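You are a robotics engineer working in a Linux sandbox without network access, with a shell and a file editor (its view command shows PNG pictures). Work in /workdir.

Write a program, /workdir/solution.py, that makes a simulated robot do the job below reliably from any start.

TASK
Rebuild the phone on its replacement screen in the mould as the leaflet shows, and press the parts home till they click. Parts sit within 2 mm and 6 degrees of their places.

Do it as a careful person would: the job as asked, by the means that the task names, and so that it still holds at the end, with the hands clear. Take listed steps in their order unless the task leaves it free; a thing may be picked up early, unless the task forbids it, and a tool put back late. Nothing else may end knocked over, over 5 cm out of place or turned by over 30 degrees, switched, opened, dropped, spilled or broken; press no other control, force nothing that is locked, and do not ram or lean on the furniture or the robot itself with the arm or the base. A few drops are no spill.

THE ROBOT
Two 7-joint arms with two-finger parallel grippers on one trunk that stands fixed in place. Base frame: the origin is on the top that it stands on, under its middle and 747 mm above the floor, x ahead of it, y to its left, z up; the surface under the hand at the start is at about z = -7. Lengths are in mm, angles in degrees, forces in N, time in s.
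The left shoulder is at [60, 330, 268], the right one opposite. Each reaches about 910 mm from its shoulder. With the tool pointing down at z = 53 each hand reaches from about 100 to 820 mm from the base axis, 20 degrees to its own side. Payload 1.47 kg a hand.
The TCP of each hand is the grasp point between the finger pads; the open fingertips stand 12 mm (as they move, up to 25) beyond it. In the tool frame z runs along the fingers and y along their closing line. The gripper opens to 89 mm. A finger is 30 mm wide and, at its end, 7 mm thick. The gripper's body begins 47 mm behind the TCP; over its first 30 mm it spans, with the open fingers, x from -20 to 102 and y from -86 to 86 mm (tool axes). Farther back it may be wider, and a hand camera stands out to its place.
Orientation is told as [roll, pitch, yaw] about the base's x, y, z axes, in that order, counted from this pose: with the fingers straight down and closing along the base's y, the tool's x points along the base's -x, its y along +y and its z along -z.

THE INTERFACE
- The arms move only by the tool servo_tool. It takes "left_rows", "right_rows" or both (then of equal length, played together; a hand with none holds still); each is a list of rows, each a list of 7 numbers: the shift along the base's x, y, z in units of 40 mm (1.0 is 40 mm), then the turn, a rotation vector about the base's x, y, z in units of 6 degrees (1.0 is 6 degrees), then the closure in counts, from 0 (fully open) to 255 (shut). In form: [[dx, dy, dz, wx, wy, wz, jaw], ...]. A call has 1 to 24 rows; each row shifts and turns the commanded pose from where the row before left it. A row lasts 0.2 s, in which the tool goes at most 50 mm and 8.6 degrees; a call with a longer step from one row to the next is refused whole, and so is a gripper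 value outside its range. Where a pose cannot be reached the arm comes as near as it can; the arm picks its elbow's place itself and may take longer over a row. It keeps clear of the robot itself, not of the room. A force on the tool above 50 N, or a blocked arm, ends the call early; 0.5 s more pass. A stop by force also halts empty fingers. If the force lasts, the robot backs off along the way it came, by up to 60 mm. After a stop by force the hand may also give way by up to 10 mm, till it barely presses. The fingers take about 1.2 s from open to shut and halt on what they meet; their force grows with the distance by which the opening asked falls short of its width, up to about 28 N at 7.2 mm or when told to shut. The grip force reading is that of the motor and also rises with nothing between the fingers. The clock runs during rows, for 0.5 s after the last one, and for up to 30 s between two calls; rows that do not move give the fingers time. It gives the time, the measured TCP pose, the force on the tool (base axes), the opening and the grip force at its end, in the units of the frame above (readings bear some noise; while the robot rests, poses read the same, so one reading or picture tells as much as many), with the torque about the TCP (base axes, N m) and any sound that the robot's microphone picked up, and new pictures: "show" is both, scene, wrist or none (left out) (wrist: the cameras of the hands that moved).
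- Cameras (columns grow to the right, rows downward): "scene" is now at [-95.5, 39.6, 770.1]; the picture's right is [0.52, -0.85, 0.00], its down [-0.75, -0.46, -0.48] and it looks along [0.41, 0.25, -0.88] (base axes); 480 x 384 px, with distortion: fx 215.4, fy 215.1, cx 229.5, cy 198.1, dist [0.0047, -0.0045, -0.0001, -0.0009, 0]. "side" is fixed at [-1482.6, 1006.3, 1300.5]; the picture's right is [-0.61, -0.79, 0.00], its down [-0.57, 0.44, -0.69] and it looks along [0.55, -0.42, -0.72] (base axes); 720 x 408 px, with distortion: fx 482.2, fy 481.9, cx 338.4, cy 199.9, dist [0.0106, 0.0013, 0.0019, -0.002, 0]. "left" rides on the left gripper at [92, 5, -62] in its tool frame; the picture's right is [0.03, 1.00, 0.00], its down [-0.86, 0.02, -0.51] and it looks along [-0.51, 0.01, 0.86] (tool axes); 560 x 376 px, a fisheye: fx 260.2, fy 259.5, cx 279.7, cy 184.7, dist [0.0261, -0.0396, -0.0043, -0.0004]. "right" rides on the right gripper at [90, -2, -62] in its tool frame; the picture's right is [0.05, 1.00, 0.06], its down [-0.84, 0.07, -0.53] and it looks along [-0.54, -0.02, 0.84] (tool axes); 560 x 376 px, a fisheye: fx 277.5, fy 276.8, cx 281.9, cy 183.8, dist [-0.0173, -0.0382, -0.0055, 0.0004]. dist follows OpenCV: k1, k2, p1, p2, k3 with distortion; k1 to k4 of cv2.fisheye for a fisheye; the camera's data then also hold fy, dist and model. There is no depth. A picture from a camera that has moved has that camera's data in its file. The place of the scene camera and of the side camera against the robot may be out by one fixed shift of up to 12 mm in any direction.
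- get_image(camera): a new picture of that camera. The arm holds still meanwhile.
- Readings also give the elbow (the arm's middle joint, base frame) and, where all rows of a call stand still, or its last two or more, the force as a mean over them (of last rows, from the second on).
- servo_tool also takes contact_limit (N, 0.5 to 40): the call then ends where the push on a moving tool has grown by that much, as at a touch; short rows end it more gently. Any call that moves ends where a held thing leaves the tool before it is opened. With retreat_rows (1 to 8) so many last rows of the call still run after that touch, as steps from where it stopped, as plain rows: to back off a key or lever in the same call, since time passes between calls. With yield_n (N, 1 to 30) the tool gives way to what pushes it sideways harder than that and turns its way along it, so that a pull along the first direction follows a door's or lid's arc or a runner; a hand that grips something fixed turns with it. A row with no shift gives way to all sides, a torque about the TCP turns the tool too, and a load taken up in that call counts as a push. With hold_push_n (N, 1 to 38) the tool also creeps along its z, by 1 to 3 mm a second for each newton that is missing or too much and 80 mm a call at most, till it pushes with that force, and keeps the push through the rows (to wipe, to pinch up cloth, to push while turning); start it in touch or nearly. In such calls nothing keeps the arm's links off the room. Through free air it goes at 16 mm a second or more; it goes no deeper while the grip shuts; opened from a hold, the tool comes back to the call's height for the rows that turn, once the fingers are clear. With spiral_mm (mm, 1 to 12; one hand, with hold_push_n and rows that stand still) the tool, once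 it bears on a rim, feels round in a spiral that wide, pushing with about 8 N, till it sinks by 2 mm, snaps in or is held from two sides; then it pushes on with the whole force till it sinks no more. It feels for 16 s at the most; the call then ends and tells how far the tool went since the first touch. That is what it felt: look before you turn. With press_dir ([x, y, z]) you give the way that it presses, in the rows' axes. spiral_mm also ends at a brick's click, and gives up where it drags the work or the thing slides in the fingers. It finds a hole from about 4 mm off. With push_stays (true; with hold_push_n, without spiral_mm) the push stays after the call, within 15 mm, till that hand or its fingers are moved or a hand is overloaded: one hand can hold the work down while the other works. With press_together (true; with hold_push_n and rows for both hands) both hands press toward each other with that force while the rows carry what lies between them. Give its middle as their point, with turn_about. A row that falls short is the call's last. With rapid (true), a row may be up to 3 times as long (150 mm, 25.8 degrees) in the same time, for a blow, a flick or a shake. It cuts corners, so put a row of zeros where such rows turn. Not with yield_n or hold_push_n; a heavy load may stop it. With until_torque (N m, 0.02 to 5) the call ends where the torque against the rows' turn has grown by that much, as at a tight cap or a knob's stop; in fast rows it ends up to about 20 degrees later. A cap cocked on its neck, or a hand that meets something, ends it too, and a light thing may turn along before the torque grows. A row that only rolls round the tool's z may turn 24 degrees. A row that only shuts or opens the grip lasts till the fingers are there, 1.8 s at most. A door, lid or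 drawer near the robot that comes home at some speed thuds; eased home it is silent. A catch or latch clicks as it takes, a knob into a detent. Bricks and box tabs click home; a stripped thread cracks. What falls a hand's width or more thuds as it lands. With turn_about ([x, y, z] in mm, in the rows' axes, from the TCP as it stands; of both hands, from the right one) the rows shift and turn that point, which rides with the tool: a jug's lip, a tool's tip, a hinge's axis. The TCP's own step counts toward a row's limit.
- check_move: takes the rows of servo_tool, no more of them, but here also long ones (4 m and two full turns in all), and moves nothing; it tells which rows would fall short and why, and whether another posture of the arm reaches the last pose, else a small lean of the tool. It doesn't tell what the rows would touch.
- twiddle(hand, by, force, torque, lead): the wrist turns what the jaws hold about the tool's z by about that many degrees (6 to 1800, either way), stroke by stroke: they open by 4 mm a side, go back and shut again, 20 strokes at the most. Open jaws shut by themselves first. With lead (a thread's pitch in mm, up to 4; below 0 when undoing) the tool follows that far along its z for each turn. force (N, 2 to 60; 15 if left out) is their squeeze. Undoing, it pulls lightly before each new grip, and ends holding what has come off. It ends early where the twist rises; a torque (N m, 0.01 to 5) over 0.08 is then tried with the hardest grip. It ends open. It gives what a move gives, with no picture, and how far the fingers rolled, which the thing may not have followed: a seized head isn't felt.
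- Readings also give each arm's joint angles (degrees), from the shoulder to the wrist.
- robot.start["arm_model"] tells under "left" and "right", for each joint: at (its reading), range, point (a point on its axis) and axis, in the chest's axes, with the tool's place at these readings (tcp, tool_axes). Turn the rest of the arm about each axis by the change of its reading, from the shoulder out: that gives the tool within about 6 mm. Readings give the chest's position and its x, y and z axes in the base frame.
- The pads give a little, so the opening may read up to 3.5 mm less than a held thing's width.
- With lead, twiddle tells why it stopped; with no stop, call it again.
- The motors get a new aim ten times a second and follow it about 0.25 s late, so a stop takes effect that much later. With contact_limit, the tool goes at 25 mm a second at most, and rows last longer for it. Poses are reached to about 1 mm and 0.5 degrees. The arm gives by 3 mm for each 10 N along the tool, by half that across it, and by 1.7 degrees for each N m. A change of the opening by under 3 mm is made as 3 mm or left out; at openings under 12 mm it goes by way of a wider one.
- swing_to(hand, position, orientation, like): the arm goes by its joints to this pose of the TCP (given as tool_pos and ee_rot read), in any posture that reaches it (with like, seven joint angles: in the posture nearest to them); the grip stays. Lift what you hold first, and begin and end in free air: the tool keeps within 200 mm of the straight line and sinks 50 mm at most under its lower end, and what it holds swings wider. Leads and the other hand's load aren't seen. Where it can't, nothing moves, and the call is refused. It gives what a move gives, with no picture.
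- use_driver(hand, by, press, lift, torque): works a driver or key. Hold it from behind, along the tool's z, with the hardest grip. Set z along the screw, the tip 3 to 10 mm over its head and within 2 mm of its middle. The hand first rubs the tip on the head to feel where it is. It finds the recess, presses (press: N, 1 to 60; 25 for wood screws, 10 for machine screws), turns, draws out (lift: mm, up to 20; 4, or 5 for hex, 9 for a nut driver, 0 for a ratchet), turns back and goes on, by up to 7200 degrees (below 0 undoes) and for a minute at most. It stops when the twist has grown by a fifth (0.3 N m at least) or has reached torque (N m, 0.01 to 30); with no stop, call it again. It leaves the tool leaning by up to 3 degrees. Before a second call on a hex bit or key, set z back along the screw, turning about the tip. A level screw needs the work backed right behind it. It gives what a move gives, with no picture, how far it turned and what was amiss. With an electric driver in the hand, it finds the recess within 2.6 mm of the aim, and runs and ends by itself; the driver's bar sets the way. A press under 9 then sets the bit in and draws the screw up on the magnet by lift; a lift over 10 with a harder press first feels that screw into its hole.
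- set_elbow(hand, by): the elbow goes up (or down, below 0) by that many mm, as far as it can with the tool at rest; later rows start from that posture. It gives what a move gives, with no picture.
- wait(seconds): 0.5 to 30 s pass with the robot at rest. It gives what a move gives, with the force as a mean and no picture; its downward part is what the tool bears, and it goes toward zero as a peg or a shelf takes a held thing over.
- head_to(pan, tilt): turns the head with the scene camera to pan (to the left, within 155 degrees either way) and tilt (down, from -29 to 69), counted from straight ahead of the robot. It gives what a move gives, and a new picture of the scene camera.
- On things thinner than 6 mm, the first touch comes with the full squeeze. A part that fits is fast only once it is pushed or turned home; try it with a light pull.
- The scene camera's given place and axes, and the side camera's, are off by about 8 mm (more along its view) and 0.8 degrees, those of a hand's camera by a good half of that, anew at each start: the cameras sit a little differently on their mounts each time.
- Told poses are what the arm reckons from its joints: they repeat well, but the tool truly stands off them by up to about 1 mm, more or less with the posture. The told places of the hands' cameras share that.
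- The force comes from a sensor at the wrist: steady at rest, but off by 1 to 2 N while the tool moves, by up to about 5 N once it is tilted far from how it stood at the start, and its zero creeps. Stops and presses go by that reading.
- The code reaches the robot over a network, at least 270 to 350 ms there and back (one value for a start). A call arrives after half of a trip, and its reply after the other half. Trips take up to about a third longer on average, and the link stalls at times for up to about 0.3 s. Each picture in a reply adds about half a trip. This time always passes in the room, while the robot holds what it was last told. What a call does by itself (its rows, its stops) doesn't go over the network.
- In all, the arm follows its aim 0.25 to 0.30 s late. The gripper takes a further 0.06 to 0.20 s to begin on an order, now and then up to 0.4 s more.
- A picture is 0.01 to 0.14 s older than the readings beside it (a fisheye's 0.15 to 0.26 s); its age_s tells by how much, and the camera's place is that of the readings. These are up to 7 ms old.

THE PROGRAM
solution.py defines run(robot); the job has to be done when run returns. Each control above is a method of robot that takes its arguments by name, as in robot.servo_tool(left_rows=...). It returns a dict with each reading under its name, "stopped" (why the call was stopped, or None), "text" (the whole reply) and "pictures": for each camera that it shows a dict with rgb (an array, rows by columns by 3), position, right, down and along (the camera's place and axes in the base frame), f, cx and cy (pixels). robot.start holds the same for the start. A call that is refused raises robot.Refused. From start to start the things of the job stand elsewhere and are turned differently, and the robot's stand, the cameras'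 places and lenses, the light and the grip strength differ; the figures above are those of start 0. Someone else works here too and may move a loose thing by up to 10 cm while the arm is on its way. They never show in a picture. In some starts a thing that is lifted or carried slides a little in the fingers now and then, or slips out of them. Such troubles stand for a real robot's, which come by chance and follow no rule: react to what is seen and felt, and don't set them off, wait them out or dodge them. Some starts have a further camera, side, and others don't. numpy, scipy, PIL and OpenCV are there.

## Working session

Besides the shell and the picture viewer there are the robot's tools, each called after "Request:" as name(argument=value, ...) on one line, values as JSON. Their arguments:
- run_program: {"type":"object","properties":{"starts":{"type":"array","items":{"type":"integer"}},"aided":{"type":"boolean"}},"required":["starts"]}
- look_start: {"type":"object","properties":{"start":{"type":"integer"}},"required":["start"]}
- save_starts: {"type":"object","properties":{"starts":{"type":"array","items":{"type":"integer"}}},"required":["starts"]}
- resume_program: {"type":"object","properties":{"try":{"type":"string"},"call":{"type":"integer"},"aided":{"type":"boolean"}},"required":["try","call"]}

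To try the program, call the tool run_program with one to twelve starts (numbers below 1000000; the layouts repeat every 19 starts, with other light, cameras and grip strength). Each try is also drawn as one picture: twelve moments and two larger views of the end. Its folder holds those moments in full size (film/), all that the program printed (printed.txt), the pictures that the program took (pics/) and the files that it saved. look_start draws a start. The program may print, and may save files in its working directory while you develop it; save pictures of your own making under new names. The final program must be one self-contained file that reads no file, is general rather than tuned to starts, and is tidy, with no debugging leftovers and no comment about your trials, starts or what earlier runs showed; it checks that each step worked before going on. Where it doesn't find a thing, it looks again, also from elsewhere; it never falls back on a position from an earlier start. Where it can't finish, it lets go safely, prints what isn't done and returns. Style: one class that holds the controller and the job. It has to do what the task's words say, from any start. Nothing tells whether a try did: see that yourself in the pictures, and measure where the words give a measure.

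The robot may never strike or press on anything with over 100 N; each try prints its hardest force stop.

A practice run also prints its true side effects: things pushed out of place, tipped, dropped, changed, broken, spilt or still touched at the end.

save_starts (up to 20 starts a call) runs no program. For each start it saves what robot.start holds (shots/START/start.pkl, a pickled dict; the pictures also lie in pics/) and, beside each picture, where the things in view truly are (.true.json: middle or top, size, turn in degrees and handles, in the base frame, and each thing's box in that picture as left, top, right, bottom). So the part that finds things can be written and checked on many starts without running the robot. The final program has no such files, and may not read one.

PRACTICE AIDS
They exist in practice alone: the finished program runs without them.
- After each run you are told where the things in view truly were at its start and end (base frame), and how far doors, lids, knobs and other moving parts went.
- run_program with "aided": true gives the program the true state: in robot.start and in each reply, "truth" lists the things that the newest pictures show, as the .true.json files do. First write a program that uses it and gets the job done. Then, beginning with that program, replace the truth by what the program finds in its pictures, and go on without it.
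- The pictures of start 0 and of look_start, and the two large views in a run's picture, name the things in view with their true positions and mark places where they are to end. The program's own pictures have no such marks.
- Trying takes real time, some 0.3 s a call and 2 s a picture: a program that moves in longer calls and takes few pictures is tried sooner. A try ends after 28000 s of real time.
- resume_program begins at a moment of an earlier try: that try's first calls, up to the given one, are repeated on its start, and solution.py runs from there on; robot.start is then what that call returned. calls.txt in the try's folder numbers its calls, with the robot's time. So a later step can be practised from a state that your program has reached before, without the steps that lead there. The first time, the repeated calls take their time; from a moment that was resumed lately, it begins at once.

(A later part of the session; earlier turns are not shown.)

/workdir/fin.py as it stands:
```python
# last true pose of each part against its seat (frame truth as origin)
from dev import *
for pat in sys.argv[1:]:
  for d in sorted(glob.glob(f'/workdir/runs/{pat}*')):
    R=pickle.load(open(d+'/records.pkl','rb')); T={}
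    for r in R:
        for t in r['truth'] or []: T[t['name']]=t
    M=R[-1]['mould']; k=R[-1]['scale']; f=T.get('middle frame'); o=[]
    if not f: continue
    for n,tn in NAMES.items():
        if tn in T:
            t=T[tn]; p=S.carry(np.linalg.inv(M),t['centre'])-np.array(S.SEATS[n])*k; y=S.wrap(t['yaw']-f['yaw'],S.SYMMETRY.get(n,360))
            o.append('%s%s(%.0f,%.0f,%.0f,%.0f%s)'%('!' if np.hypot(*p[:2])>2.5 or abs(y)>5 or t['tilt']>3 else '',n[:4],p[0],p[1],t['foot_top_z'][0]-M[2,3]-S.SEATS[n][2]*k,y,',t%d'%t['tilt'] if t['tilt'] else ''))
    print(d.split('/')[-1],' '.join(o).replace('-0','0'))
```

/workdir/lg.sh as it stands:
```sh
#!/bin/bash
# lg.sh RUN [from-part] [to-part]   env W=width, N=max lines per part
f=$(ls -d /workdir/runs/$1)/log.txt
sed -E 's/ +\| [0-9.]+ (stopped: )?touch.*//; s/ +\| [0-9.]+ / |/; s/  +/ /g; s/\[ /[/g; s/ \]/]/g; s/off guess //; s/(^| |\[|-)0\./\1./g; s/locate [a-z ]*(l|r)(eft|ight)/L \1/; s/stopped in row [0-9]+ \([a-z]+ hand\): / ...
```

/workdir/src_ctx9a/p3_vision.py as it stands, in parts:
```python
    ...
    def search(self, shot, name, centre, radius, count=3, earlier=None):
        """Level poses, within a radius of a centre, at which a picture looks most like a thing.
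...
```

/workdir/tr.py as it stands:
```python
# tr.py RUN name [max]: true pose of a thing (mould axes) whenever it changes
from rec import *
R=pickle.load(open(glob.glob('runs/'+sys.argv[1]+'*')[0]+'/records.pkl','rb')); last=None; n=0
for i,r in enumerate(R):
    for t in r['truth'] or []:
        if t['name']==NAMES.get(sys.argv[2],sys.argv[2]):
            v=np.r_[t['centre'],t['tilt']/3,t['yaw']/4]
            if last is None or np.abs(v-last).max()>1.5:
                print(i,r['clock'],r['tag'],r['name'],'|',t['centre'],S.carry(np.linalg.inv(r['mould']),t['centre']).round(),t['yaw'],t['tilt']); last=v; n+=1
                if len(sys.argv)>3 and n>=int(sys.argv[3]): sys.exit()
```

Request:
run_program(starts=[113,117,120,129,130,121,118,114], aided=true)

```text
start 113: the program ran to its end; ended at 2412 s after 695 calls; force stops 0; side effects: none; picture: runs/046_start113/film.png
truly, at the start (base frame, mm): replacement screen middle [210.0, -246.0, 16.0], turned -161.0 degrees; small earpiece middle [268.0, 327.0, 16.0], turned 99.0 degrees; coin motor middle [259.0, 387.0, 16.0], turned 89.0 degrees; middle frame middle [200.0, -142.0, 16.0], turned 0.0 degrees; green main board middle [179.0, 289.0, 16.0], turned 100.0 degrees; square camera middle [163.0, 386.0, 17.0], turned 102.0 degrees; blue socket board middle [278.0, 258.0, 16.0], turned -99.0 degrees; black loudspeaker middle [288.0, 194.0, 16.0], turned -73.0 degrees; flat battery middle [193.0, 198.0, 17.0], turned 96.0 degrees; steel shield middle [172.0, 329.0, 16.0], turned -72.0 degrees; blue rear cover middle [230.0, -348.0, 13.0], turned 4.0 degrees; leaflet middle [538.0, -45.0, 123.0], turned -94.0 degrees; battery carton middle [578.0, 453.0, 95.0], turned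 -53.0 degrees; battery carton middle [573.0, 461.0, 56.0], turned -59.0 degrees; component rest middle [228.0, 285.0, 7.0], turned 99.0 degrees; battery carton middle [578.0, 453.0, 18.0], turned -52.0 degrees
truly, at the end (base frame, mm): replacement screen middle [280.0, 13.0, 22.0], turned -86.0 degrees; small earpiece middle [268.0, 329.0, 16.0], turned 98.0 degrees; coin motor middle [259.0, 389.0, 16.0], turned 89.0 degrees; middle frame middle [280.0, 13.0, 25.0], turned -86.0 degrees; green main board middle [283.0, -28.0, 26.0], turned -85.0 degrees; square camera middle [161.0, 376.0, 11.0], turned -149.0 degrees; blue socket board middle [278.0, 260.0, 16.0], turned -99.0 degrees; black loudspeaker middle [287.0, 196.0, 16.0], turned -73.0 degrees; flat battery middle [192.0, 200.0, 17.0], turned 96.0 degrees; steel shield middle [172.0, 332.0, 16.0], turned -72.0 degrees; blue rear cover middle [230.0, -348.0, 13.0], turned 4.0 degrees
Trying again: the camera is no longer seen where it was.
Stopped: the camera would not go home. Not done: camera, earpiece, socket board, motor, loudspeaker, battery, shield, cover.
END 2411.6 3

start 117: the program ran to its end; ended at 1516 s after 541 calls; force stops 0; side effects: none; picture: runs/046_start117/film.png
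truly, at the start (base frame, mm): replacement screen middle [144.0, -64.0, 12.0], turned 135.0 degrees; small earpiece middle [428.0, 350.0, 13.0], turned -137.0 degrees; coin motor middle [439.0, 237.0, 13.0], turned 48.0 degrees; middle frame middle [81.0, -135.0, 13.0], turned 140.0 degrees; green main board middle [503.0, 304.0, 13.0], turned -148.0 degrees; square camera middle [388.0, 313.0, 14.0], turned 47.0 degrees; blue socket board middle [517.0, 433.0, 13.0], turned 41.0 degrees; black loudspeaker middle [471.0, 389.0, 13.0], turned 65.0 degrees; flat battery middle [571.0, 358.0, 14.0], turned 21.0 degrees; steel shield middle [470.0, 269.0, 13.0], turned -161.0 degrees; blue rear cover middle [213.0, 10.0, 10.0], turned 140.0 degrees; leaflet middle [582.0, 71.0, 122.0], turned -137.0 degrees; component rest middle [483.0, 340.0, 4.0], turned -137.0 degrees; shell rest middle [147.0, -60.0, 4.0], turned -133.0 degrees
truly, at the end (base frame, mm): replacement screen middle [295.0, 175.0, 20.0], turned -130.0 degrees; small earpiece middle [260.0, 135.0, 25.0], turned -131.0 degrees; coin motor middle [310.0, 225.0, 25.0], turned -74.0 degrees; middle frame middle [295.0, 175.0, 23.0], turned -130.0 degrees; green main board middle [268.0, 144.0, 24.0], turned -130.0 degrees; square camera middle [274.0, 125.0, 26.0], turned 139.0 degrees; blue socket board middle [331.0, 208.0, 24.0], turned -130.0 degrees; black loudspeaker middle [331.0, 208.0, 27.0], turned -130.0 degrees; flat battery middle [299.0, 181.0, 25.0], turned -131.0 degrees; steel shield middle [272.0, 149.0, 26.0], turned -130.0 degrees; blue rear cover middle [295.0, 175.0, 28.0], turned -130.0 degrees
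END 1516.0 11

start 120: the program ran to its end; ended at 1450 s after 519 calls; force stops 0; side effects: none; picture: runs/046_start120/film.png
truly, at the start (base frame, mm): replacement screen middle [251.0, -127.0, 13.0], turned -159.0 degrees; coin motor middle [282.0, 452.0, 15.0], turned 105.0 degrees; middle frame middle [235.0, -38.0, 14.0], turned 19.0 degrees; green main board middle [293.0, 555.0, 14.0], turned -87.0 degrees; square camera middle [194.0, 476.0, 16.0], turned -90.0 degrees; blue socket board middle [206.0, 670.0, 14.0], turned 69.0 degrees; black loudspeaker middle [204.0, 608.0, 15.0], turned -92.0 degrees; flat battery middle [300.0, 651.0, 15.0], turned 75.0 degrees; steel shield middle [288.0, 509.0, 14.0], turned 90.0 degrees; blue rear cover middle [226.0, 55.0, 11.0], turned 13.0 degrees; leaflet middle [583.0, 167.0, 124.0], turned -101.0 degrees; shell rest middle [239.0, -37.0, 5.0], turned -85.0 degrees; component rest middle [246.0, 569.0, 6.0], turned -95.0 degrees
truly, at the end (base frame, mm): replacement screen middle [290.0, 266.0, 21.0], turned -95.0 degrees; middle frame middle [290.0, 266.0, 24.0], turned -96.0 degrees; green main board middle [286.0, 224.0, 25.0], turned -95.0 degrees; blue socket board middle [301.0, 313.0, 25.0], turned -96.0 degrees; black loudspeaker middle [301.0, 313.0, 28.0], turned -96.0 degrees; flat battery middle [291.0, 273.0, 26.0], turned -95.0 degrees; steel shield middle [287.0, 231.0, 27.0], turned -96.0 degrees; blue rear cover middle [290.0, 266.0, 28.0], turned -95.0 degrees
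END 1449.7 11

start 129: the program ran to its end; ended at 1499 s after 548 calls; force stops 0; side effects: none; picture: runs/046_start129/film.png
truly, at the start (base frame, mm): replacement screen middle [290.0, 285.0, 14.0], turned 16.0 degrees; small earpiece middle [244.0, -319.0, 13.0], turned -108.0 degrees; coin motor middle [219.0, -379.0, 13.0], turned -127.0 degrees; middle frame middle [286.0, 202.0, 14.0], turned 21.0 degrees; green main board middle [331.0, -328.0, 12.0], turned -131.0 degrees; square camera middle [293.0, -426.0, 14.0], turned 64.0 degrees; blue socket board middle [269.0, -256.0, 12.0], turned 51.0 degrees; black loudspeaker middle [297.0, -186.0, 13.0], turned -119.0 degrees; flat battery middle [372.0, -234.0, 13.0], turned 68.0 degrees; steel shield middle [312.0, -369.0, 12.0], turned -109.0 degrees; blue rear cover middle [293.0, 380.0, 12.0], turned -1.0 degrees; leaflet middle [595.0, 0.0, 132.0], turned -82.0 degrees; component rest middle [297.0, -301.0, 4.0], turned -113.0 degrees; shell rest middle [290.0, 289.0, 5.0], turned -90.0 degrees; battery carton middle [633.0, 399.0, 92.0], turned -136.0 degrees
truly, at the end (base frame, mm): replacement screen middle [314.0, 6.0, 19.0], turned -91.0 degrees; middle frame middle [314.0, 6.0, 22.0], turned -91.0 degrees; green main board middle [314.0, -34.0, 22.0], turned -91.0 degrees; blue socket board middle [320.0, 52.0, 22.0], turned -90.0 degrees; flat battery middle [314.0, 12.0, 24.0], turned -91.0 degrees; steel shield middle [314.0, -28.0, 25.0], turned -90.0 degrees; blue rear cover middle [314.0, 6.0, 26.0], turned -91.0 degrees
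END 1499.0 11

start 130: the program ran to its end; ended at 1685 s after 603 calls; force stops 0; side effects: none; picture: runs/046_start130/film.png
truly, at the start (base frame, mm): replacement screen middle [332.0, 250.0, 12.0], turned 169.0 degrees; small earpiece middle [211.0, -315.0, 12.0], turned -87.0 degrees; coin motor middle [215.0, -379.0, 12.0], turned 98.0 degrees; middle frame middle [358.0, 334.0, 13.0], turned -28.0 degrees; green main board middle [298.0, -279.0, 11.0], turned -77.0 degrees; square camera middle [306.0, -386.0, 12.0], turned -66.0 degrees; blue socket board middle [205.0, -174.0, 11.0], turned 110.0 degrees; black loudspeaker middle [211.0, -250.0, 11.0], turned 80.0 degrees; flat battery middle [295.0, -180.0, 12.0], turned -64.0 degrees; steel shield middle [299.0, -337.0, 11.0], turned 88.0 degrees; blue rear cover middle [391.0, 419.0, 10.0], turned 169.0 degrees; leaflet middle [562.0, -62.0, 135.0], turned -97.0 degrees; shell rest middle [360.0, 332.0, 3.0], turned -109.0 degrees; component rest middle [253.0, -276.0, 3.0], turned -87.0 degrees; battery carton middle [636.0, 476.0, 92.0], turned -97.0 degrees
truly, at the end (base frame, mm): replacement screen middle [300.0, 21.0, 18.0], turned -88.0 degrees; middle frame middle [300.0, 21.0, 21.0], turned -88.0 degrees; green main board middle [302.0, -19.0, 22.0], turned -87.0 degrees; blue socket board middle [304.0, 68.0, 21.0], turned -84.0 degrees; black loudspeaker middle [304.0, 68.0, 24.0], turned -86.0 degrees; flat battery middle [300.0, 28.0, 23.0], turned -87.0 degrees; steel shield middle [301.0, -13.0, 24.0], turned -87.0 degrees; blue rear cover middle [300.0, 21.0, 25.0], turned -87.0 degrees
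END 1685.0 11

start 121: the program ran to its end; ended at 1596 s after 585 calls; force stops 0; side effects: none; picture: runs/046_start121/film.png
truly, at the start (base frame, mm): replacement screen middle [253.0, 370.0, 12.0], turned 125.0 degrees; small earpiece middle [184.0, -139.0, 12.0], turned 99.0 degrees; coin motor middle [175.0, -200.0, 12.0], turned 56.0 degrees; middle frame middle [311.0, 461.0, 13.0], turned 118.0 degrees; green main board middle [275.0, -127.0, 12.0], turned -110.0 degrees; square camera middle [262.0, -221.0, 13.0], turned -98.0 degrees; blue socket board middle [194.0, -79.0, 11.0], turned -102.0 degrees; black loudspeaker middle [201.0, -11.0, 12.0], turned 88.0 degrees; flat battery middle [293.0, -32.0, 13.0], turned -101.0 degrees; steel shield middle [271.0, -167.0, 11.0], turned 97.0 degrees; blue rear cover middle [365.0, 539.0, 10.0], turned -31.0 degrees; battery carton middle [666.0, 498.0, 95.0], turned -117.0 degrees; shell rest middle [312.0, 457.0, 3.0], turned -125.0 degrees; battery carton middle [670.0, 506.0, 55.0], turned -123.0 degrees; leaflet middle [563.0, 182.0, 132.0], turned -110.0 degrees; battery carton middle [666.0, 498.0, 15.0], turned -116.0 degrees
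truly, at the end (base frame, mm): replacement screen middle [305.0, 160.0, 17.0], turned -96.0 degrees; middle frame middle [305.0, 160.0, 20.0], turned -96.0 degrees; green main board middle [301.0, 121.0, 21.0], turned -96.0 degrees; blue socket board middle [316.0, 205.0, 21.0], turned -98.0 degrees; black loudspeaker middle [316.0, 205.0, 24.0], turned -96.0 degrees; flat battery middle [306.0, 166.0, 22.0], turned -96.0 degrees; steel shield middle [302.0, 127.0, 23.0], turned -96.0 degrees; blue rear cover middle [305.0, 160.0, 24.0], turned -96.0 degrees
Trying again: the fingers missed the screen.
END 1596.3 11

start 118: the program ran to its end; ended at 1704 s after 600 calls; force stops 1, the hardest at 50 N; side effects: none; picture: runs/046_start118/film.png
truly, at the start (base frame, mm): replacement screen middle [232.0, 170.0, 10.0], turned -33.0 degrees; small earpiece middle [253.0, -349.0, 11.0], turned -68.0 degrees; coin motor middle [357.0, -380.0, 12.0], turned -81.0 degrees; middle frame middle [281.0, 247.0, 11.0], turned 148.0 degrees; green main board middle [321.0, -297.0, 11.0], turned -79.0 degrees; square camera middle [275.0, -398.0, 12.0], turned -78.0 degrees; blue socket board middle [226.0, -289.0, 11.0], turned -89.0 degrees; black loudspeaker middle [209.0, -240.0, 11.0], turned 90.0 degrees; flat battery middle [286.0, -211.0, 12.0], turned -72.0 degrees; steel shield middle [334.0, -332.0, 11.0], turned -68.0 degrees; blue rear cover middle [325.0, 328.0, 8.0], turned 157.0 degrees; leaflet middle [560.0, 37.0, 124.0], turned -87.0 degrees; component rest middle [280.0, -303.0, 3.0], turned -68.0 degrees; shell rest middle [278.0, 246.0, 2.0], turned -121.0 degrees; battery carton middle [550.0, 370.0, 95.0], turned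 -87.0 degrees
truly, at the end (base frame, mm): replacement screen middle [251.0, -29.0, 18.0], turned -84.0 degrees; middle frame middle [251.0, -29.0, 21.0], turned -83.0 degrees; green main board middle [256.0, -70.0, 22.0], turned -84.0 degrees; blue socket board middle [251.0, 19.0, 22.0], turned -81.0 degrees; black loudspeaker middle [251.0, 19.0, 25.0], turned -83.0 degrees; flat battery middle [250.0, -23.0, 23.0], turned -84.0 degrees; steel shield middle [255.0, -64.0, 24.0], turned -84.0 degrees; blue rear cover middle [251.0, -29.0, 25.0], turned -83.0 degrees
Trying again: the frame did not get to the mould.
END 1704.1 11

start 114: the program ran to its end; ended at 1600 s after 570 calls; force stops 0; side effects: none; picture: runs/046_start114/film.png
truly, at the start (base frame, mm): replacement screen middle [263.0, 535.0, 10.0], turned 166.0 degrees; small earpiece middle [193.0, -14.0, 10.0], turned 91.0 degrees; coin motor middle [295.0, -57.0, 10.0], turned 88.0 degrees; middle frame middle [247.0, 445.0, 10.0], turned 145.0 degrees; green main board middle [267.0, 38.0, 10.0], turned -52.0 degrees; square camera middle [214.0, -66.0, 11.0], turned -93.0 degrees; blue socket board middle [174.0, 45.0, 10.0], turned 126.0 degrees; black loudspeaker middle [159.0, 108.0, 10.0], turned 101.0 degrees; flat battery middle [241.0, 114.0, 11.0], turned -73.0 degrees; steel shield middle [283.0, -13.0, 9.0], turned -84.0 degrees; blue rear cover middle [280.0, 618.0, 7.0], turned -17.0 degrees; leaflet middle [536.0, 251.0, 117.0], turned -73.0 degrees; component rest middle [225.0, 30.0, 1.0], turned -73.0 degrees; shell rest middle [262.0, 531.0, 1.0], turned -102.0 degrees
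truly, at the end (base frame, mm): replacement screen middle [294.0, 284.0, 15.0], turned -91.0 degrees; middle frame middle [294.0, 284.0, 18.0], turned -91.0 degrees; green main board middle [294.0, 244.0, 19.0], turned -89.0 degrees; blue socket board middle [300.0, 330.0, 19.0], turned -91.0 degrees; black loudspeaker middle [300.0, 330.0, 21.0], turned -90.0 degrees; flat battery middle [294.0, 290.0, 20.0], turned -91.0 degrees; steel shield middle [294.0, 250.0, 21.0], turned -91.0 degrees; blue rear cover middle [294.0, 284.0, 22.0], turned -91.0 degrees; leaflet middle [536.0, 251.0, 117.0], turned -73.0 degrees
END 1599.8 11
```

```bash
cd /workdir; python3 fin.py 046; W=200 ./lg.sh 046_start113 camera | head -60; python3 tr.py 046_start113 camera | head -8; echo; W=220 ./lg.sh 046_start121 screen frame; W=220 ./lg.sh 046_start118 frame main
```

```text
046_start113 scre(-1,0,0,0) fram(-1,0,0,0) main(0,0,1,1) !came(-422,-110,-19,27,t90) !earp(-369,10,-9,4) !sock(-199,9,-9,-13) !moto(-330,25,-9,0) !loud(-135,14,-12,13) !batt(-186,-75,-9,-178) !shie(-361,-86,-12,14) !cove(356,-75,-16,90)
046_start114 scre(0,1,1,0) fram(0,1,1,0) main(0,2,1,2) came(0,2,1,5) earp(0,1,1,0) sock(1,0,1,0) moto(1,1,1,0) loud(1,0,1,1) batt(1,1,1,0) shie(1,2,1,0) cove(0,1,1,0)
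046_start117 scre(0,0,0,0) fram(0,0,1,0) main(0,0,1,0) came(0,0,1,-1) earp(0,-1,1,-1) sock(0,0,1,0) moto(0,0,1,0) loud(0,0,1,0) batt(0,-1,1,-1) shie(0,-1,1,0) cove(0,0,1,0)
046_start118 scre(-1,0,0,-1) fram(-1,0,0,0) main(0,0,1,-1) came(-1,0,1,-1) earp(-1,0,1,-1) sock(0,0,1,2) moto(0,1,1,0) loud(0,0,1,0) batt(0,0,1,-1) shie(0,0,0,-1) cove(-1,0,1,0)
046_start120 scre(0,0,1,1) fram(0,0,0,0) main(1,0,1,1) came(0,0,1,-4) earp(1,0,1,1) sock(0,1,1,0) moto(0,0,1,0) loud(0,1,1,0) batt(0,0,1,1) shie(0,0,0,0) cove(0,0,1,1)
046_start121 scre(0,0,0,0) fram(0,0,1,0) main(0,0,1,0) came(0,0,1,3) earp(1,-1,1,0) sock(0,1,1,-2) moto(1,1,1,0) loud(0,1,1,0) batt(0,0,1,0) shie(0,1,0,0) cove(0,0,1,0)
046_start129 scre(0,0,0,0) fram(0,0,0,0) main(0,0,0,0) came(0,0,0,-4) earp(1,0,0,2) sock(1,-1,0,1) moto(1,0,0,0) loud(1,-1,1,0) batt(1,0,0,0) shie(1,0,0,1) cove(0,0,0,0)
046_start130 scre(0,1,0,0) fram(0,1,0,0) main(0,1,0,1) came(-1,0,0,1) earp(-1,0,0,0) sock(0,1,0,4) moto(0,1,0,0) loud(0,1,1,2) batt(0,1,0,1) shie(0,0,0,1) cove(0,1,1,1)
== camera 589.5
 L l [.89,.78] [2.1 2.8 -.1 -. . 8.7] z -7.15
 way left (0,180,0,0,-24,3,5.8,24) 11.2 risk .0 r 121 442
 touch 24 .72 ll .04 1.0 [-.08 .02 .] TA: the camera is no longer seen where it was.
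 L l [.02,-.03,-.01] [-2. .3 .6 . -. 1.1] z -6.58
 sighting 13 .72 [294. 422. 6.] 
 L l [.5,.39,.4,.49] [-1.1 .3 -2.7 -. . 7.1] z -17.32
 sighting 17 .62 [262. 263. 6.] 
 L r [-.18,-.02,.37,.18,.19,-.17] [31.9 -12.6 20. -. -. 85.4] z 5.9
 sighting 17 .61 [201. 227. 6.] 
 L r [.2,.21,.17,.07,.12,-.12] [.5 -.2 .7 -3.2 -2.4 40.7] z -13.7
 sighting 15 .67 [134. 321. 7.] 
 L l [.11,.03,.26,.07,.25] [-1.1 4.3 -4.1 . -. 3.8] z -18.57
 sighting 17 .61 [134. 399. 6.] 
 L l [-.0,.04] [-2.2 2.5 -1.7 -. -. 46.8] z -16.91
 sighting 17 .58 [290. -51. 25.] 
 L r [.21,.2,.42,.29] [38.4 -15.8 -21.3 . . 1.8] z -16.66
 sighting 17 .46 [262. 264. 6.] 
 L r [.08,.04,.14,.35,.19,-.2] [32.5 -13.6 20. -. -. 85.2] z 5.76
 sighting 17 .57 [157. 204. 6.] 
 L r [-.05,.04,.11,.1,.11,.1] [-2.2 7. -5.5 -. . 5.1] z -20.48
 sighting 17 .47 [288. -47. 5.] 
 L r [-.17,-.14,.1,-.0,.21] [-9.7 -.4 -3. . -. 1.1] z -18.2
 sighting 17 .62 [145. -384. 6.] 
 L r [.1,.08,.17,.03,.16,.03] [-8.2 -4. -6.6 -. -. -.1] z -21.04
 sighting 17 .63 [170. 345. 6.] 
 L l [.11,.06,.06] [-.5 -.3 -.5 . -. -3.1] z -15.23
 sighting 17 .45 [284. 21. 8.] 
 L r [-.06,-.16,.17,.32,.27,.14] [-19. -5.6 8.9 5.2 15.2 2.6] z -4.21
 sighting 17 .45 [268. 34. 25.] 
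 L r [.24,.08,-.03,.24,.13,.33] [22.9 -.1 -10.4 . -. 1.] z -5.57
 sighting 17 .42 [135. 328. 6.] 
 L l [.2,-.19,.22,.08,.27] [-1.8 -4.8 -3.8 . -. 6.1] z -18.39
Stopped: the camera would not go home. Not done: camera,earpiece,socket board,motor,loudspeaker,battery,shield,cover.
END 2411.6 3
0 61.0 cal mould | [163.0, 386.0, 17.0] [-379.  -93.   -4.] 102.0 0
18 492.8 held main board | [163.0, 388.0, 17.0] [-383.  -91.   -4.] 102.0 0
23 628.7 pre camera | [161.0, 376.0, 11.0] [-371.  -93.  -10.] -149.0 90

== screen 212.3
 L l [.88,.2] [-.4 -.4 2. . -. -2.4] z -5.16
 way left (1,0,0,0,-3,0,.0,3) 2.0 risk 1.0 r 206 290
 touch 3 .45 ll .85 1.0 [.41 .15 -.04] |the held thing left the tool
grip True [-.34 -.38 4.68] 55.9 54.4 [1.3 .3 .1] lifted .0 [. -.4 -.1]
TA: the fingers missed the screen.
 L l [.87,.15] [-1.3 5.3 -.1 . . -.9] z -5.25
 way left (0,0,0,0,-9,0,.0,9) 3.0 risk .0 r 195 296
 touch 9 .75 ll .82 1.0 [-.1 .17 .03] grip True [.06 -1.12 4.2] 55.9 55.9 [.8 1.2 5.9] lifted 55.9 [.1 .1 -.5]
 held .83 .99 [.6 .08 -.15 . . .76] put 1 True [-.23 -.1 2.71] fall .0
 L l [.86,.07] [-.1 .1 -.7 . . .2] z .35
 offset [-.14 .27 .35 . . .21]
 rest ('left',0) .0 touch 0 .81 pressed [-2. 1. 10.] [.24 -.02 .61] False
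 L l [.85,.06] [.1 .2 -. -. . -.] z .3
 offset [-.14 .35 .3 . . .19]
== frame 358.2
 L l [.91,.45] [.9 -1. -1.2 . -. -1.7] z -8.11
 way left (0,0,0,0,0,0,.0,0) 2.0 risk .0 r 236 407
 touch 0 .83 ll .9 1.0 [-.33 -.12 -.05] grip False [.4 -.32 -.11] 57.9 58.0 [. .3 .6] lifted 58.0 [.2 -.4 -.7]
 |the held thing left the tool
TA: the frame did not get to the mould.
 sighting 0 1.21 [274. 121. 5.] 
 L l [.9,.31,.9] [-.4 -.2 .1 -15.8 -3.2 .1] z -11.58
 way left (2,180,0,0,-3,-3,.0,4) 3.5 risk .0 r 295 425
 ll .88 1.0 [-.01 -.22 -.04] grip True [.16 -.87 .02] 57.9 58.0 [-.6 -1.6 3.] lifted 58.0 [.1 . -.5]
 held .87 .96 [-.51 -.67 .32 -.65 .72 .48] put 1 False [-.21 .04 -.39] fall 5.2
 L l [.89,.46] [-.6 .2 .2 . -. .2] z 3.41
 offset [-.25 .15 1.28 . .01 .28]
 rest ('left',2) .0 touch 0 -.24 |heard: snap
 |the force on the tool passed its limit at 50 N
pressed [-. 1. 1.] [.14 .15 -1.24] True
 L l [.88,.44] [.5 .2 -1.3 . -. -.2] z 2.03
 offset [.3 .21 -.11 . .01 .15]
```

```bash
cd /workdir; cat > u52.py <<'E'
import re,glob,sys,collections,numpy as np
S=collections.defaultdict(list)
for f in sorted(sum((glob.glob(f'runs/{p}*/log.txt') for p in sys.argv[1:]),[])):
    t=open(f).read()
    for sec in t.split('== ')[1:]:
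        name=re.match(r'[a-z ]+',sec).group(0).strip()
        m=re.search(r'grip (True|False) \[([^\]]*)\] ([\d.]+) ([\d.]+) \[([^\]]*)\]',sec)
        z=re.search(r' z (-?[\d.]+)',sec); k=re.search(r' touch (\d+) (-?[\d.]+)',sec)
        if not m or not z or not k or not -11<float(z.group(1))<-4: continue
        S[name].append((float(z.group(1)),float(k.group(2)),float(m.group(2).split()[2]),float(m.group(5).split()[2]),int(k.group(1)),m.group(1)=='True'))
for n,v in S.items():
    a=np.array(v); print(f"{n:13s} n={len(v)} z {a[:,0].round(1)}\n   touch {a[:,1].round(1)} tilt {a[:,4]}\n   ride {a[:,2].round(1)} F {a[:,3]} {a[:,5].sum()}")
E
python3 u52.py 046; python3 cr.py 25 6 4 046_start113@163,386,17@0@1 >/dev/null; cat cr.py | head -20
```

```text
screen        n=8 z [-5.9 -5.8 -7.7 -8.  -7.4 -5.2 -5.  -5.6]
   touch [ 0.1  0.8  0.   0.6 -0.1  0.4  0.3  0.1] tilt [9. 0. 0. 0. 0. 3. 0. 0.]
   ride [-0.1  0.1  0.1  0.1  0.3  4.7 -0.5 -0.2] F [ 0.9  0.2 -0.1  0.6  0.3  0.1 -0.2  0.3] 1.0
frame         n=8 z [-6.7 -5.9 -8.6 -8.1 -8.  -5.4 -5.3 -6.1]
   touch [0.8 1.2 0.6 0.8 1.1 1.1 0.9 0.4] tilt [0. 0. 3. 0. 0. 0. 0. 0.]
   ride [ 0.1  1.6  0.3 -0.1 -0.7  2.5 -0.  -0.5] F [ 0.5  7.3  0.2  0.6 -0.4  7.5  0.8  0.8] 1.0
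main board    n=8 z [-7.3 -5.5 -7.9 -7.3 -7.5 -6.1 -7.  -6.7]
   touch [1.4 0.7 0.9 0.9 0.9 1.2 0.9 0.4] tilt [24.  0.  0.  0.  0.  0.  0.  0.]
   ride [ 0.2  0.1 -0.3 -0.1  0.4  0.2 -0.2  0.3] F [ 0.9 -0.2 -0.3  0.4  0.1  0.6  0.2  0.7] 0.0
camera        n=7 z [-5.8 -7.4 -7.3 -6.9 -6.3 -6.8 -6.9]
   touch [0.6 0.3 0.  0.1 0.4 0.2 0. ] tilt [0. 0. 0. 4. 0. 0. 0.]
   ride [-0.2  0.   0.6  0.8  0.2  1.   1. ] F [ 1.4 -0.8  3.2  3.1  0.4  2.8  3.7] 0.0
earpiece      n=7 z [-5.4 -7.5 -7.2 -7.  -6.3 -6.5 -7. ]
   touch [ 0.4  0.4  0.5  0.8  0.9 -0.1 -0.2] tilt [ 0.  0.  6.  0.  0.  9. 15.]
   ride [ 0.5  0.6 -0.5  0.2  0.5  0.1  0.5] F [ 0.4 -1.   0.5 -0.1  2.8 -0.1  0.9] 0.0
socket board  n=7 z [-5.6 -7.7 -7.4 -6.9 -6.3 -6.5 -6.6]
   touch [ 0.6  0.7  1.4  0.7  0.8  0.4 -0.2] tilt [0. 0. 9. 0. 0. 0. 0.]
   ride [-0.8  0.6  0.7 -0.2 -0.1  0.5  0.4] F [ 0.1 -0.9  0.9  0.   0.7  0.2  6.3] 0.0
motor         n=7 z [-5.8 -7.  -8.  -7.1 -6.8 -7.  -6.9]
   touch [0.7 0.3 1.  1.  0.6 0.6 0.2] tilt [ 0.  0.  0.  0. 11. 12. 15.]
   ride [-0.2  0.6 -0.6  0.4 -0.6 -0.1  0.2] F [0.4 0.7 0.3 2.2 0.6 0.  0.8] 0.0
loudspeaker   n=7 z [-6.2 -7.8 -7.4 -7.  -6.6 -6.8 -7.4]
   touch [ 1.3  0.9 -0.1  0.7  1.   0.8 -0.1] tilt [ 0.  0. 12.  0.  0.  0. 12.]
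   ride [-0.1  0.3  1.7 -0.4 -0.7  0.9  1. ] F [ 0.2 -0.6  3.7 -0.1  5.3  3.1  2.6] 1.0
battery       n=7 z [-6.  -7.4 -7.3 -7.1 -6.2 -7.  -6.8]
   touch [0.8 0.7 0.5 0.5 0.4 0.8 0.4] tilt [0. 0. 0. 0. 0. 0. 0.]
   ride [-0.1 -0.1 -0.3 -0.4  0.5 -0.   0.2] F [ 0.8 -0.6  0.9 -0.2  0.4  0.7  1. ] 0.0
shield        n=7 z [-5.2 -7.  -7.2 -6.6 -6.  -6.8 -6.6]
   touch [0.3 0.5 0.5 0.4 0.5 0.9 0.8] tilt [0. 0. 0. 0. 0. 0. 2.]
   ride [-0.2  0.2 -0.2  0.4  0.  -0.1  0. ] F [ 0.8 -0.3  1.1  0.   0.4  0.7  1.1] 0.0
cover         n=4 z [-9.4 -8.5 -8.7 -9.4]
   touch [1.3 1.1 0.8 0.7] tilt [0. 0. 0. 0.]
   ride [ 0.   0.1  0.1 -0.6] F [ 1.  -0.3  0.   1.2] 0.0
# cr.py half zoom ncol RUN@x,y,z@from@n ... : closest views of a point
from rec import *
half,z,nc=int(sys.argv[1]),float(sys.argv[2]),int(sys.argv[3]); ims=[]
for a in sys.argv[4:]:
    run,p,i0,n=a.split('@'); p=np.array(eval(p),float); R=records(run); C=[]
    i0=eval(i0); i0=i0 if isinstance(i0,tuple) else (i0,len(R))
    for i in range(*i0):
        for k,s in enumerate(R[i]['shots'][:1 if R[i]['tag']=='again' else 9]):
            d=p-s['lens']['position']; C.append((np.linalg.norm(d)/max(S.unit(d)@s['lens']['along'],.01)**2,i,k))
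    for _,i,k in sorted(C)[:int(n)]:
        B,shots=restore(R[i]); s=shots[k]; c=B.project(s,p).round().astype(int)
        im=np.pad(gam(s.rgb),((half,half),(half,half),(0,0)))[c[1]:c[1]+2*half,c[0]:c[0]+2*half]
        ims.append(label(cv2.resize(im,None,fx=z,fy=z,interpolation=cv2.INTER_CUBIC).copy(),f'{i}:{k}'))
save('a',grid(ims,nc))
```

```bash
cd /workdir; cat e_lab.py
```

```text
NAMES = __NAMES__


def true(B, h, name, fresh=True):
    r = B.robot.get_image(camera=h) if fresh else B.reading
    t = [t for t in r.get("truth") or [] if t["name"] == NAMES[name]]
    return t[0] if t else None


def short(B, h, t):
    return t and (B.on_table(t["centre"])[:2].round().tolist(), (np.array(t["foot_top_z"]) - B.mould[h][2, 3]).round().tolist(), t["yaw"], t["tilt"])


class PhoneBuilder(PhoneBuilder):
    goal = None

    def seat(self, hand, name):
        return super().seat(hand, name) if self.goal is None else self.mould[hand] @ self.goal

    def setup(self):
        for hand in HANDS:
            self.park(hand)
        self.find_mould()
        for hand in sorted(HANDS, key=lambda hand: abs(self.polar(hand, self.mould[hand][:3, 3])[0] - 450)):
            self.calibrate(hand)
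            if np.allclose(self.mount[OTHER[hand]], np.eye(4)):
                self.mould[OTHER[hand]], self.scales[OTHER[hand]] = self.mould[hand].copy(), self.scale
        self.survey()

    def reseed(self, h, name):
        self.jaws(h, 60)
        self.play(h, self.line(self.aim[h], raised(self.aim[h], 40), 20))
        t = true(self, h, name)
        if t:
            self.places[name] = pose_at([*t["centre"][:2], t["foot_top_z"][0]], t["yaw"] or 0)
        return t

    def tumbles(self, rng):
        options = [(1.0, 1.2), (1.0, 2.4), (4, 1.2), (4, 2.4)]
        k = int(rng.integers(4))
        for name, x in zip(POCKETED, (-50, 0, 50)):
            side = -1 if min(self.polar(arm, carry(self.mould["left"], (x, -52, 0)))[0] for arm in HANDS) > 220 else 1
            for _ in range(7):
                try:
                    height, d = options[k % 4]
                    self.goal = pose_at((x, side * (49.8 * self.scale + d), PLATE + height), 90)
                    if name not in self.places: self.look_round(name)
                    h = self.hand_for(name)
                    if not self.locate(h, name):
                        continue
                    up = self.upturned[name]
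                    t0 = true(self, h, name, False)
                    if self.fetch(h, name) == "slid":
                        print("SLID", name, short(self, h, t0), self.on_table(self.places[name][:3, 3]).round(), short(self, h, self.reseed(h, name))); continue
                    k += 1
                    print("TUMBLE", name, height, d, "closing", round(wrap(yaw_of(self.aim[h]) - yaw_of(self.mould[h]), 180)), up, t0 and t0["tilt"], "->", short(self, h, self.reseed(h, name)))
                except LookupError as e:
                    print("EXC", repr(e)); break
                except Exception as e:
                    print("EXC", repr(e)); self.recover(self.working)

    def pinches(self, rng):
        name = "socket board"
        self.goal = pose_at((0, 0, 0), 0)
        self.fallen = lambda h, n, f=self.fallen: f(h, n)
        for k in range(7):
            try:
                if k == 2: self.goal = pose_at((0, 95, MAT), 0)
                if name not in self.places: self.look_round(name)
                h = self.hand_for(name)
                if not self.locate(h, name): continue
                self.tried = [(name, k % 2, q) for q in range(6)] * 5
                print("PINCHED", name, k, self.fetch(h, name))
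            except Exception as e:
                print("EXC", repr(e)); self.recover(self.working)

    def build(self):
        self.setup()
        rng = np.random.default_rng(int(self.reading["clock"] * 10))
        self.tumbles(rng)
        self.pinches(rng)
        print("END", self.reading["clock"])
```

```bash
cd /workdir
cat > u53.py <<'E'
import re,glob,sys,collections
tot=0; sl=collections.Counter(); runs=[]
for f in sorted(sum((glob.glob(f'runs/{p}*/log.txt') for p in sys.argv[1:]),[])):
    t=open(f).read()
    if 'FORCED' in t or 'TUMBLE' in t: continue
    n=t.count('  held '); s=re.findall(r'the ([a-z ]+) did not get to the mould',t); tot+=n+len(s); sl.update(s); runs.append((f.split('/')[1][:3]+'_'+f.split('start')[1].split('/')[0],n,len(s)))
print(tot,sum(sl.values()),sl); print(runs)
E
python3 u53.py 036 037 042 044 045 046
```

```text
283 10 Counter({'cover': 2, 'shield': 2, 'frame': 2, 'motor': 1, 'socket board': 1, 'earpiece': 1, 'loudspeaker': 1})
[('036_0', 11, 0), ('036_13', 11, 2), ('036_18', 10, 1), ('036_2', 10, 3), ('036_3', 11, 1), ('036_9', 11, 0), ('042_58', 11, 0), ('042_61', 16, 1), ('042_62', 12, 0), ('042_64', 10, 1), ('042_65', 0, 0), ('042_67', 12, 0), ('042_68', 0, 0), ('042_69', 11, 0), ('042_71', 11, 0), ('042_74', 11, 0), ('044_84', 0, 0), ('044_87', 11, 0), ('044_89', 11, 0), ('045_84', 13, 0), ('046_113', 3, 0), ('046_114', 11, 0), ('046_117', 11, 0), ('046_118', 11, 1), ('046_120', 11, 0), ('046_121', 11, 0), ('046_129', 11, 0), ('046_130', 11, 0)]
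```

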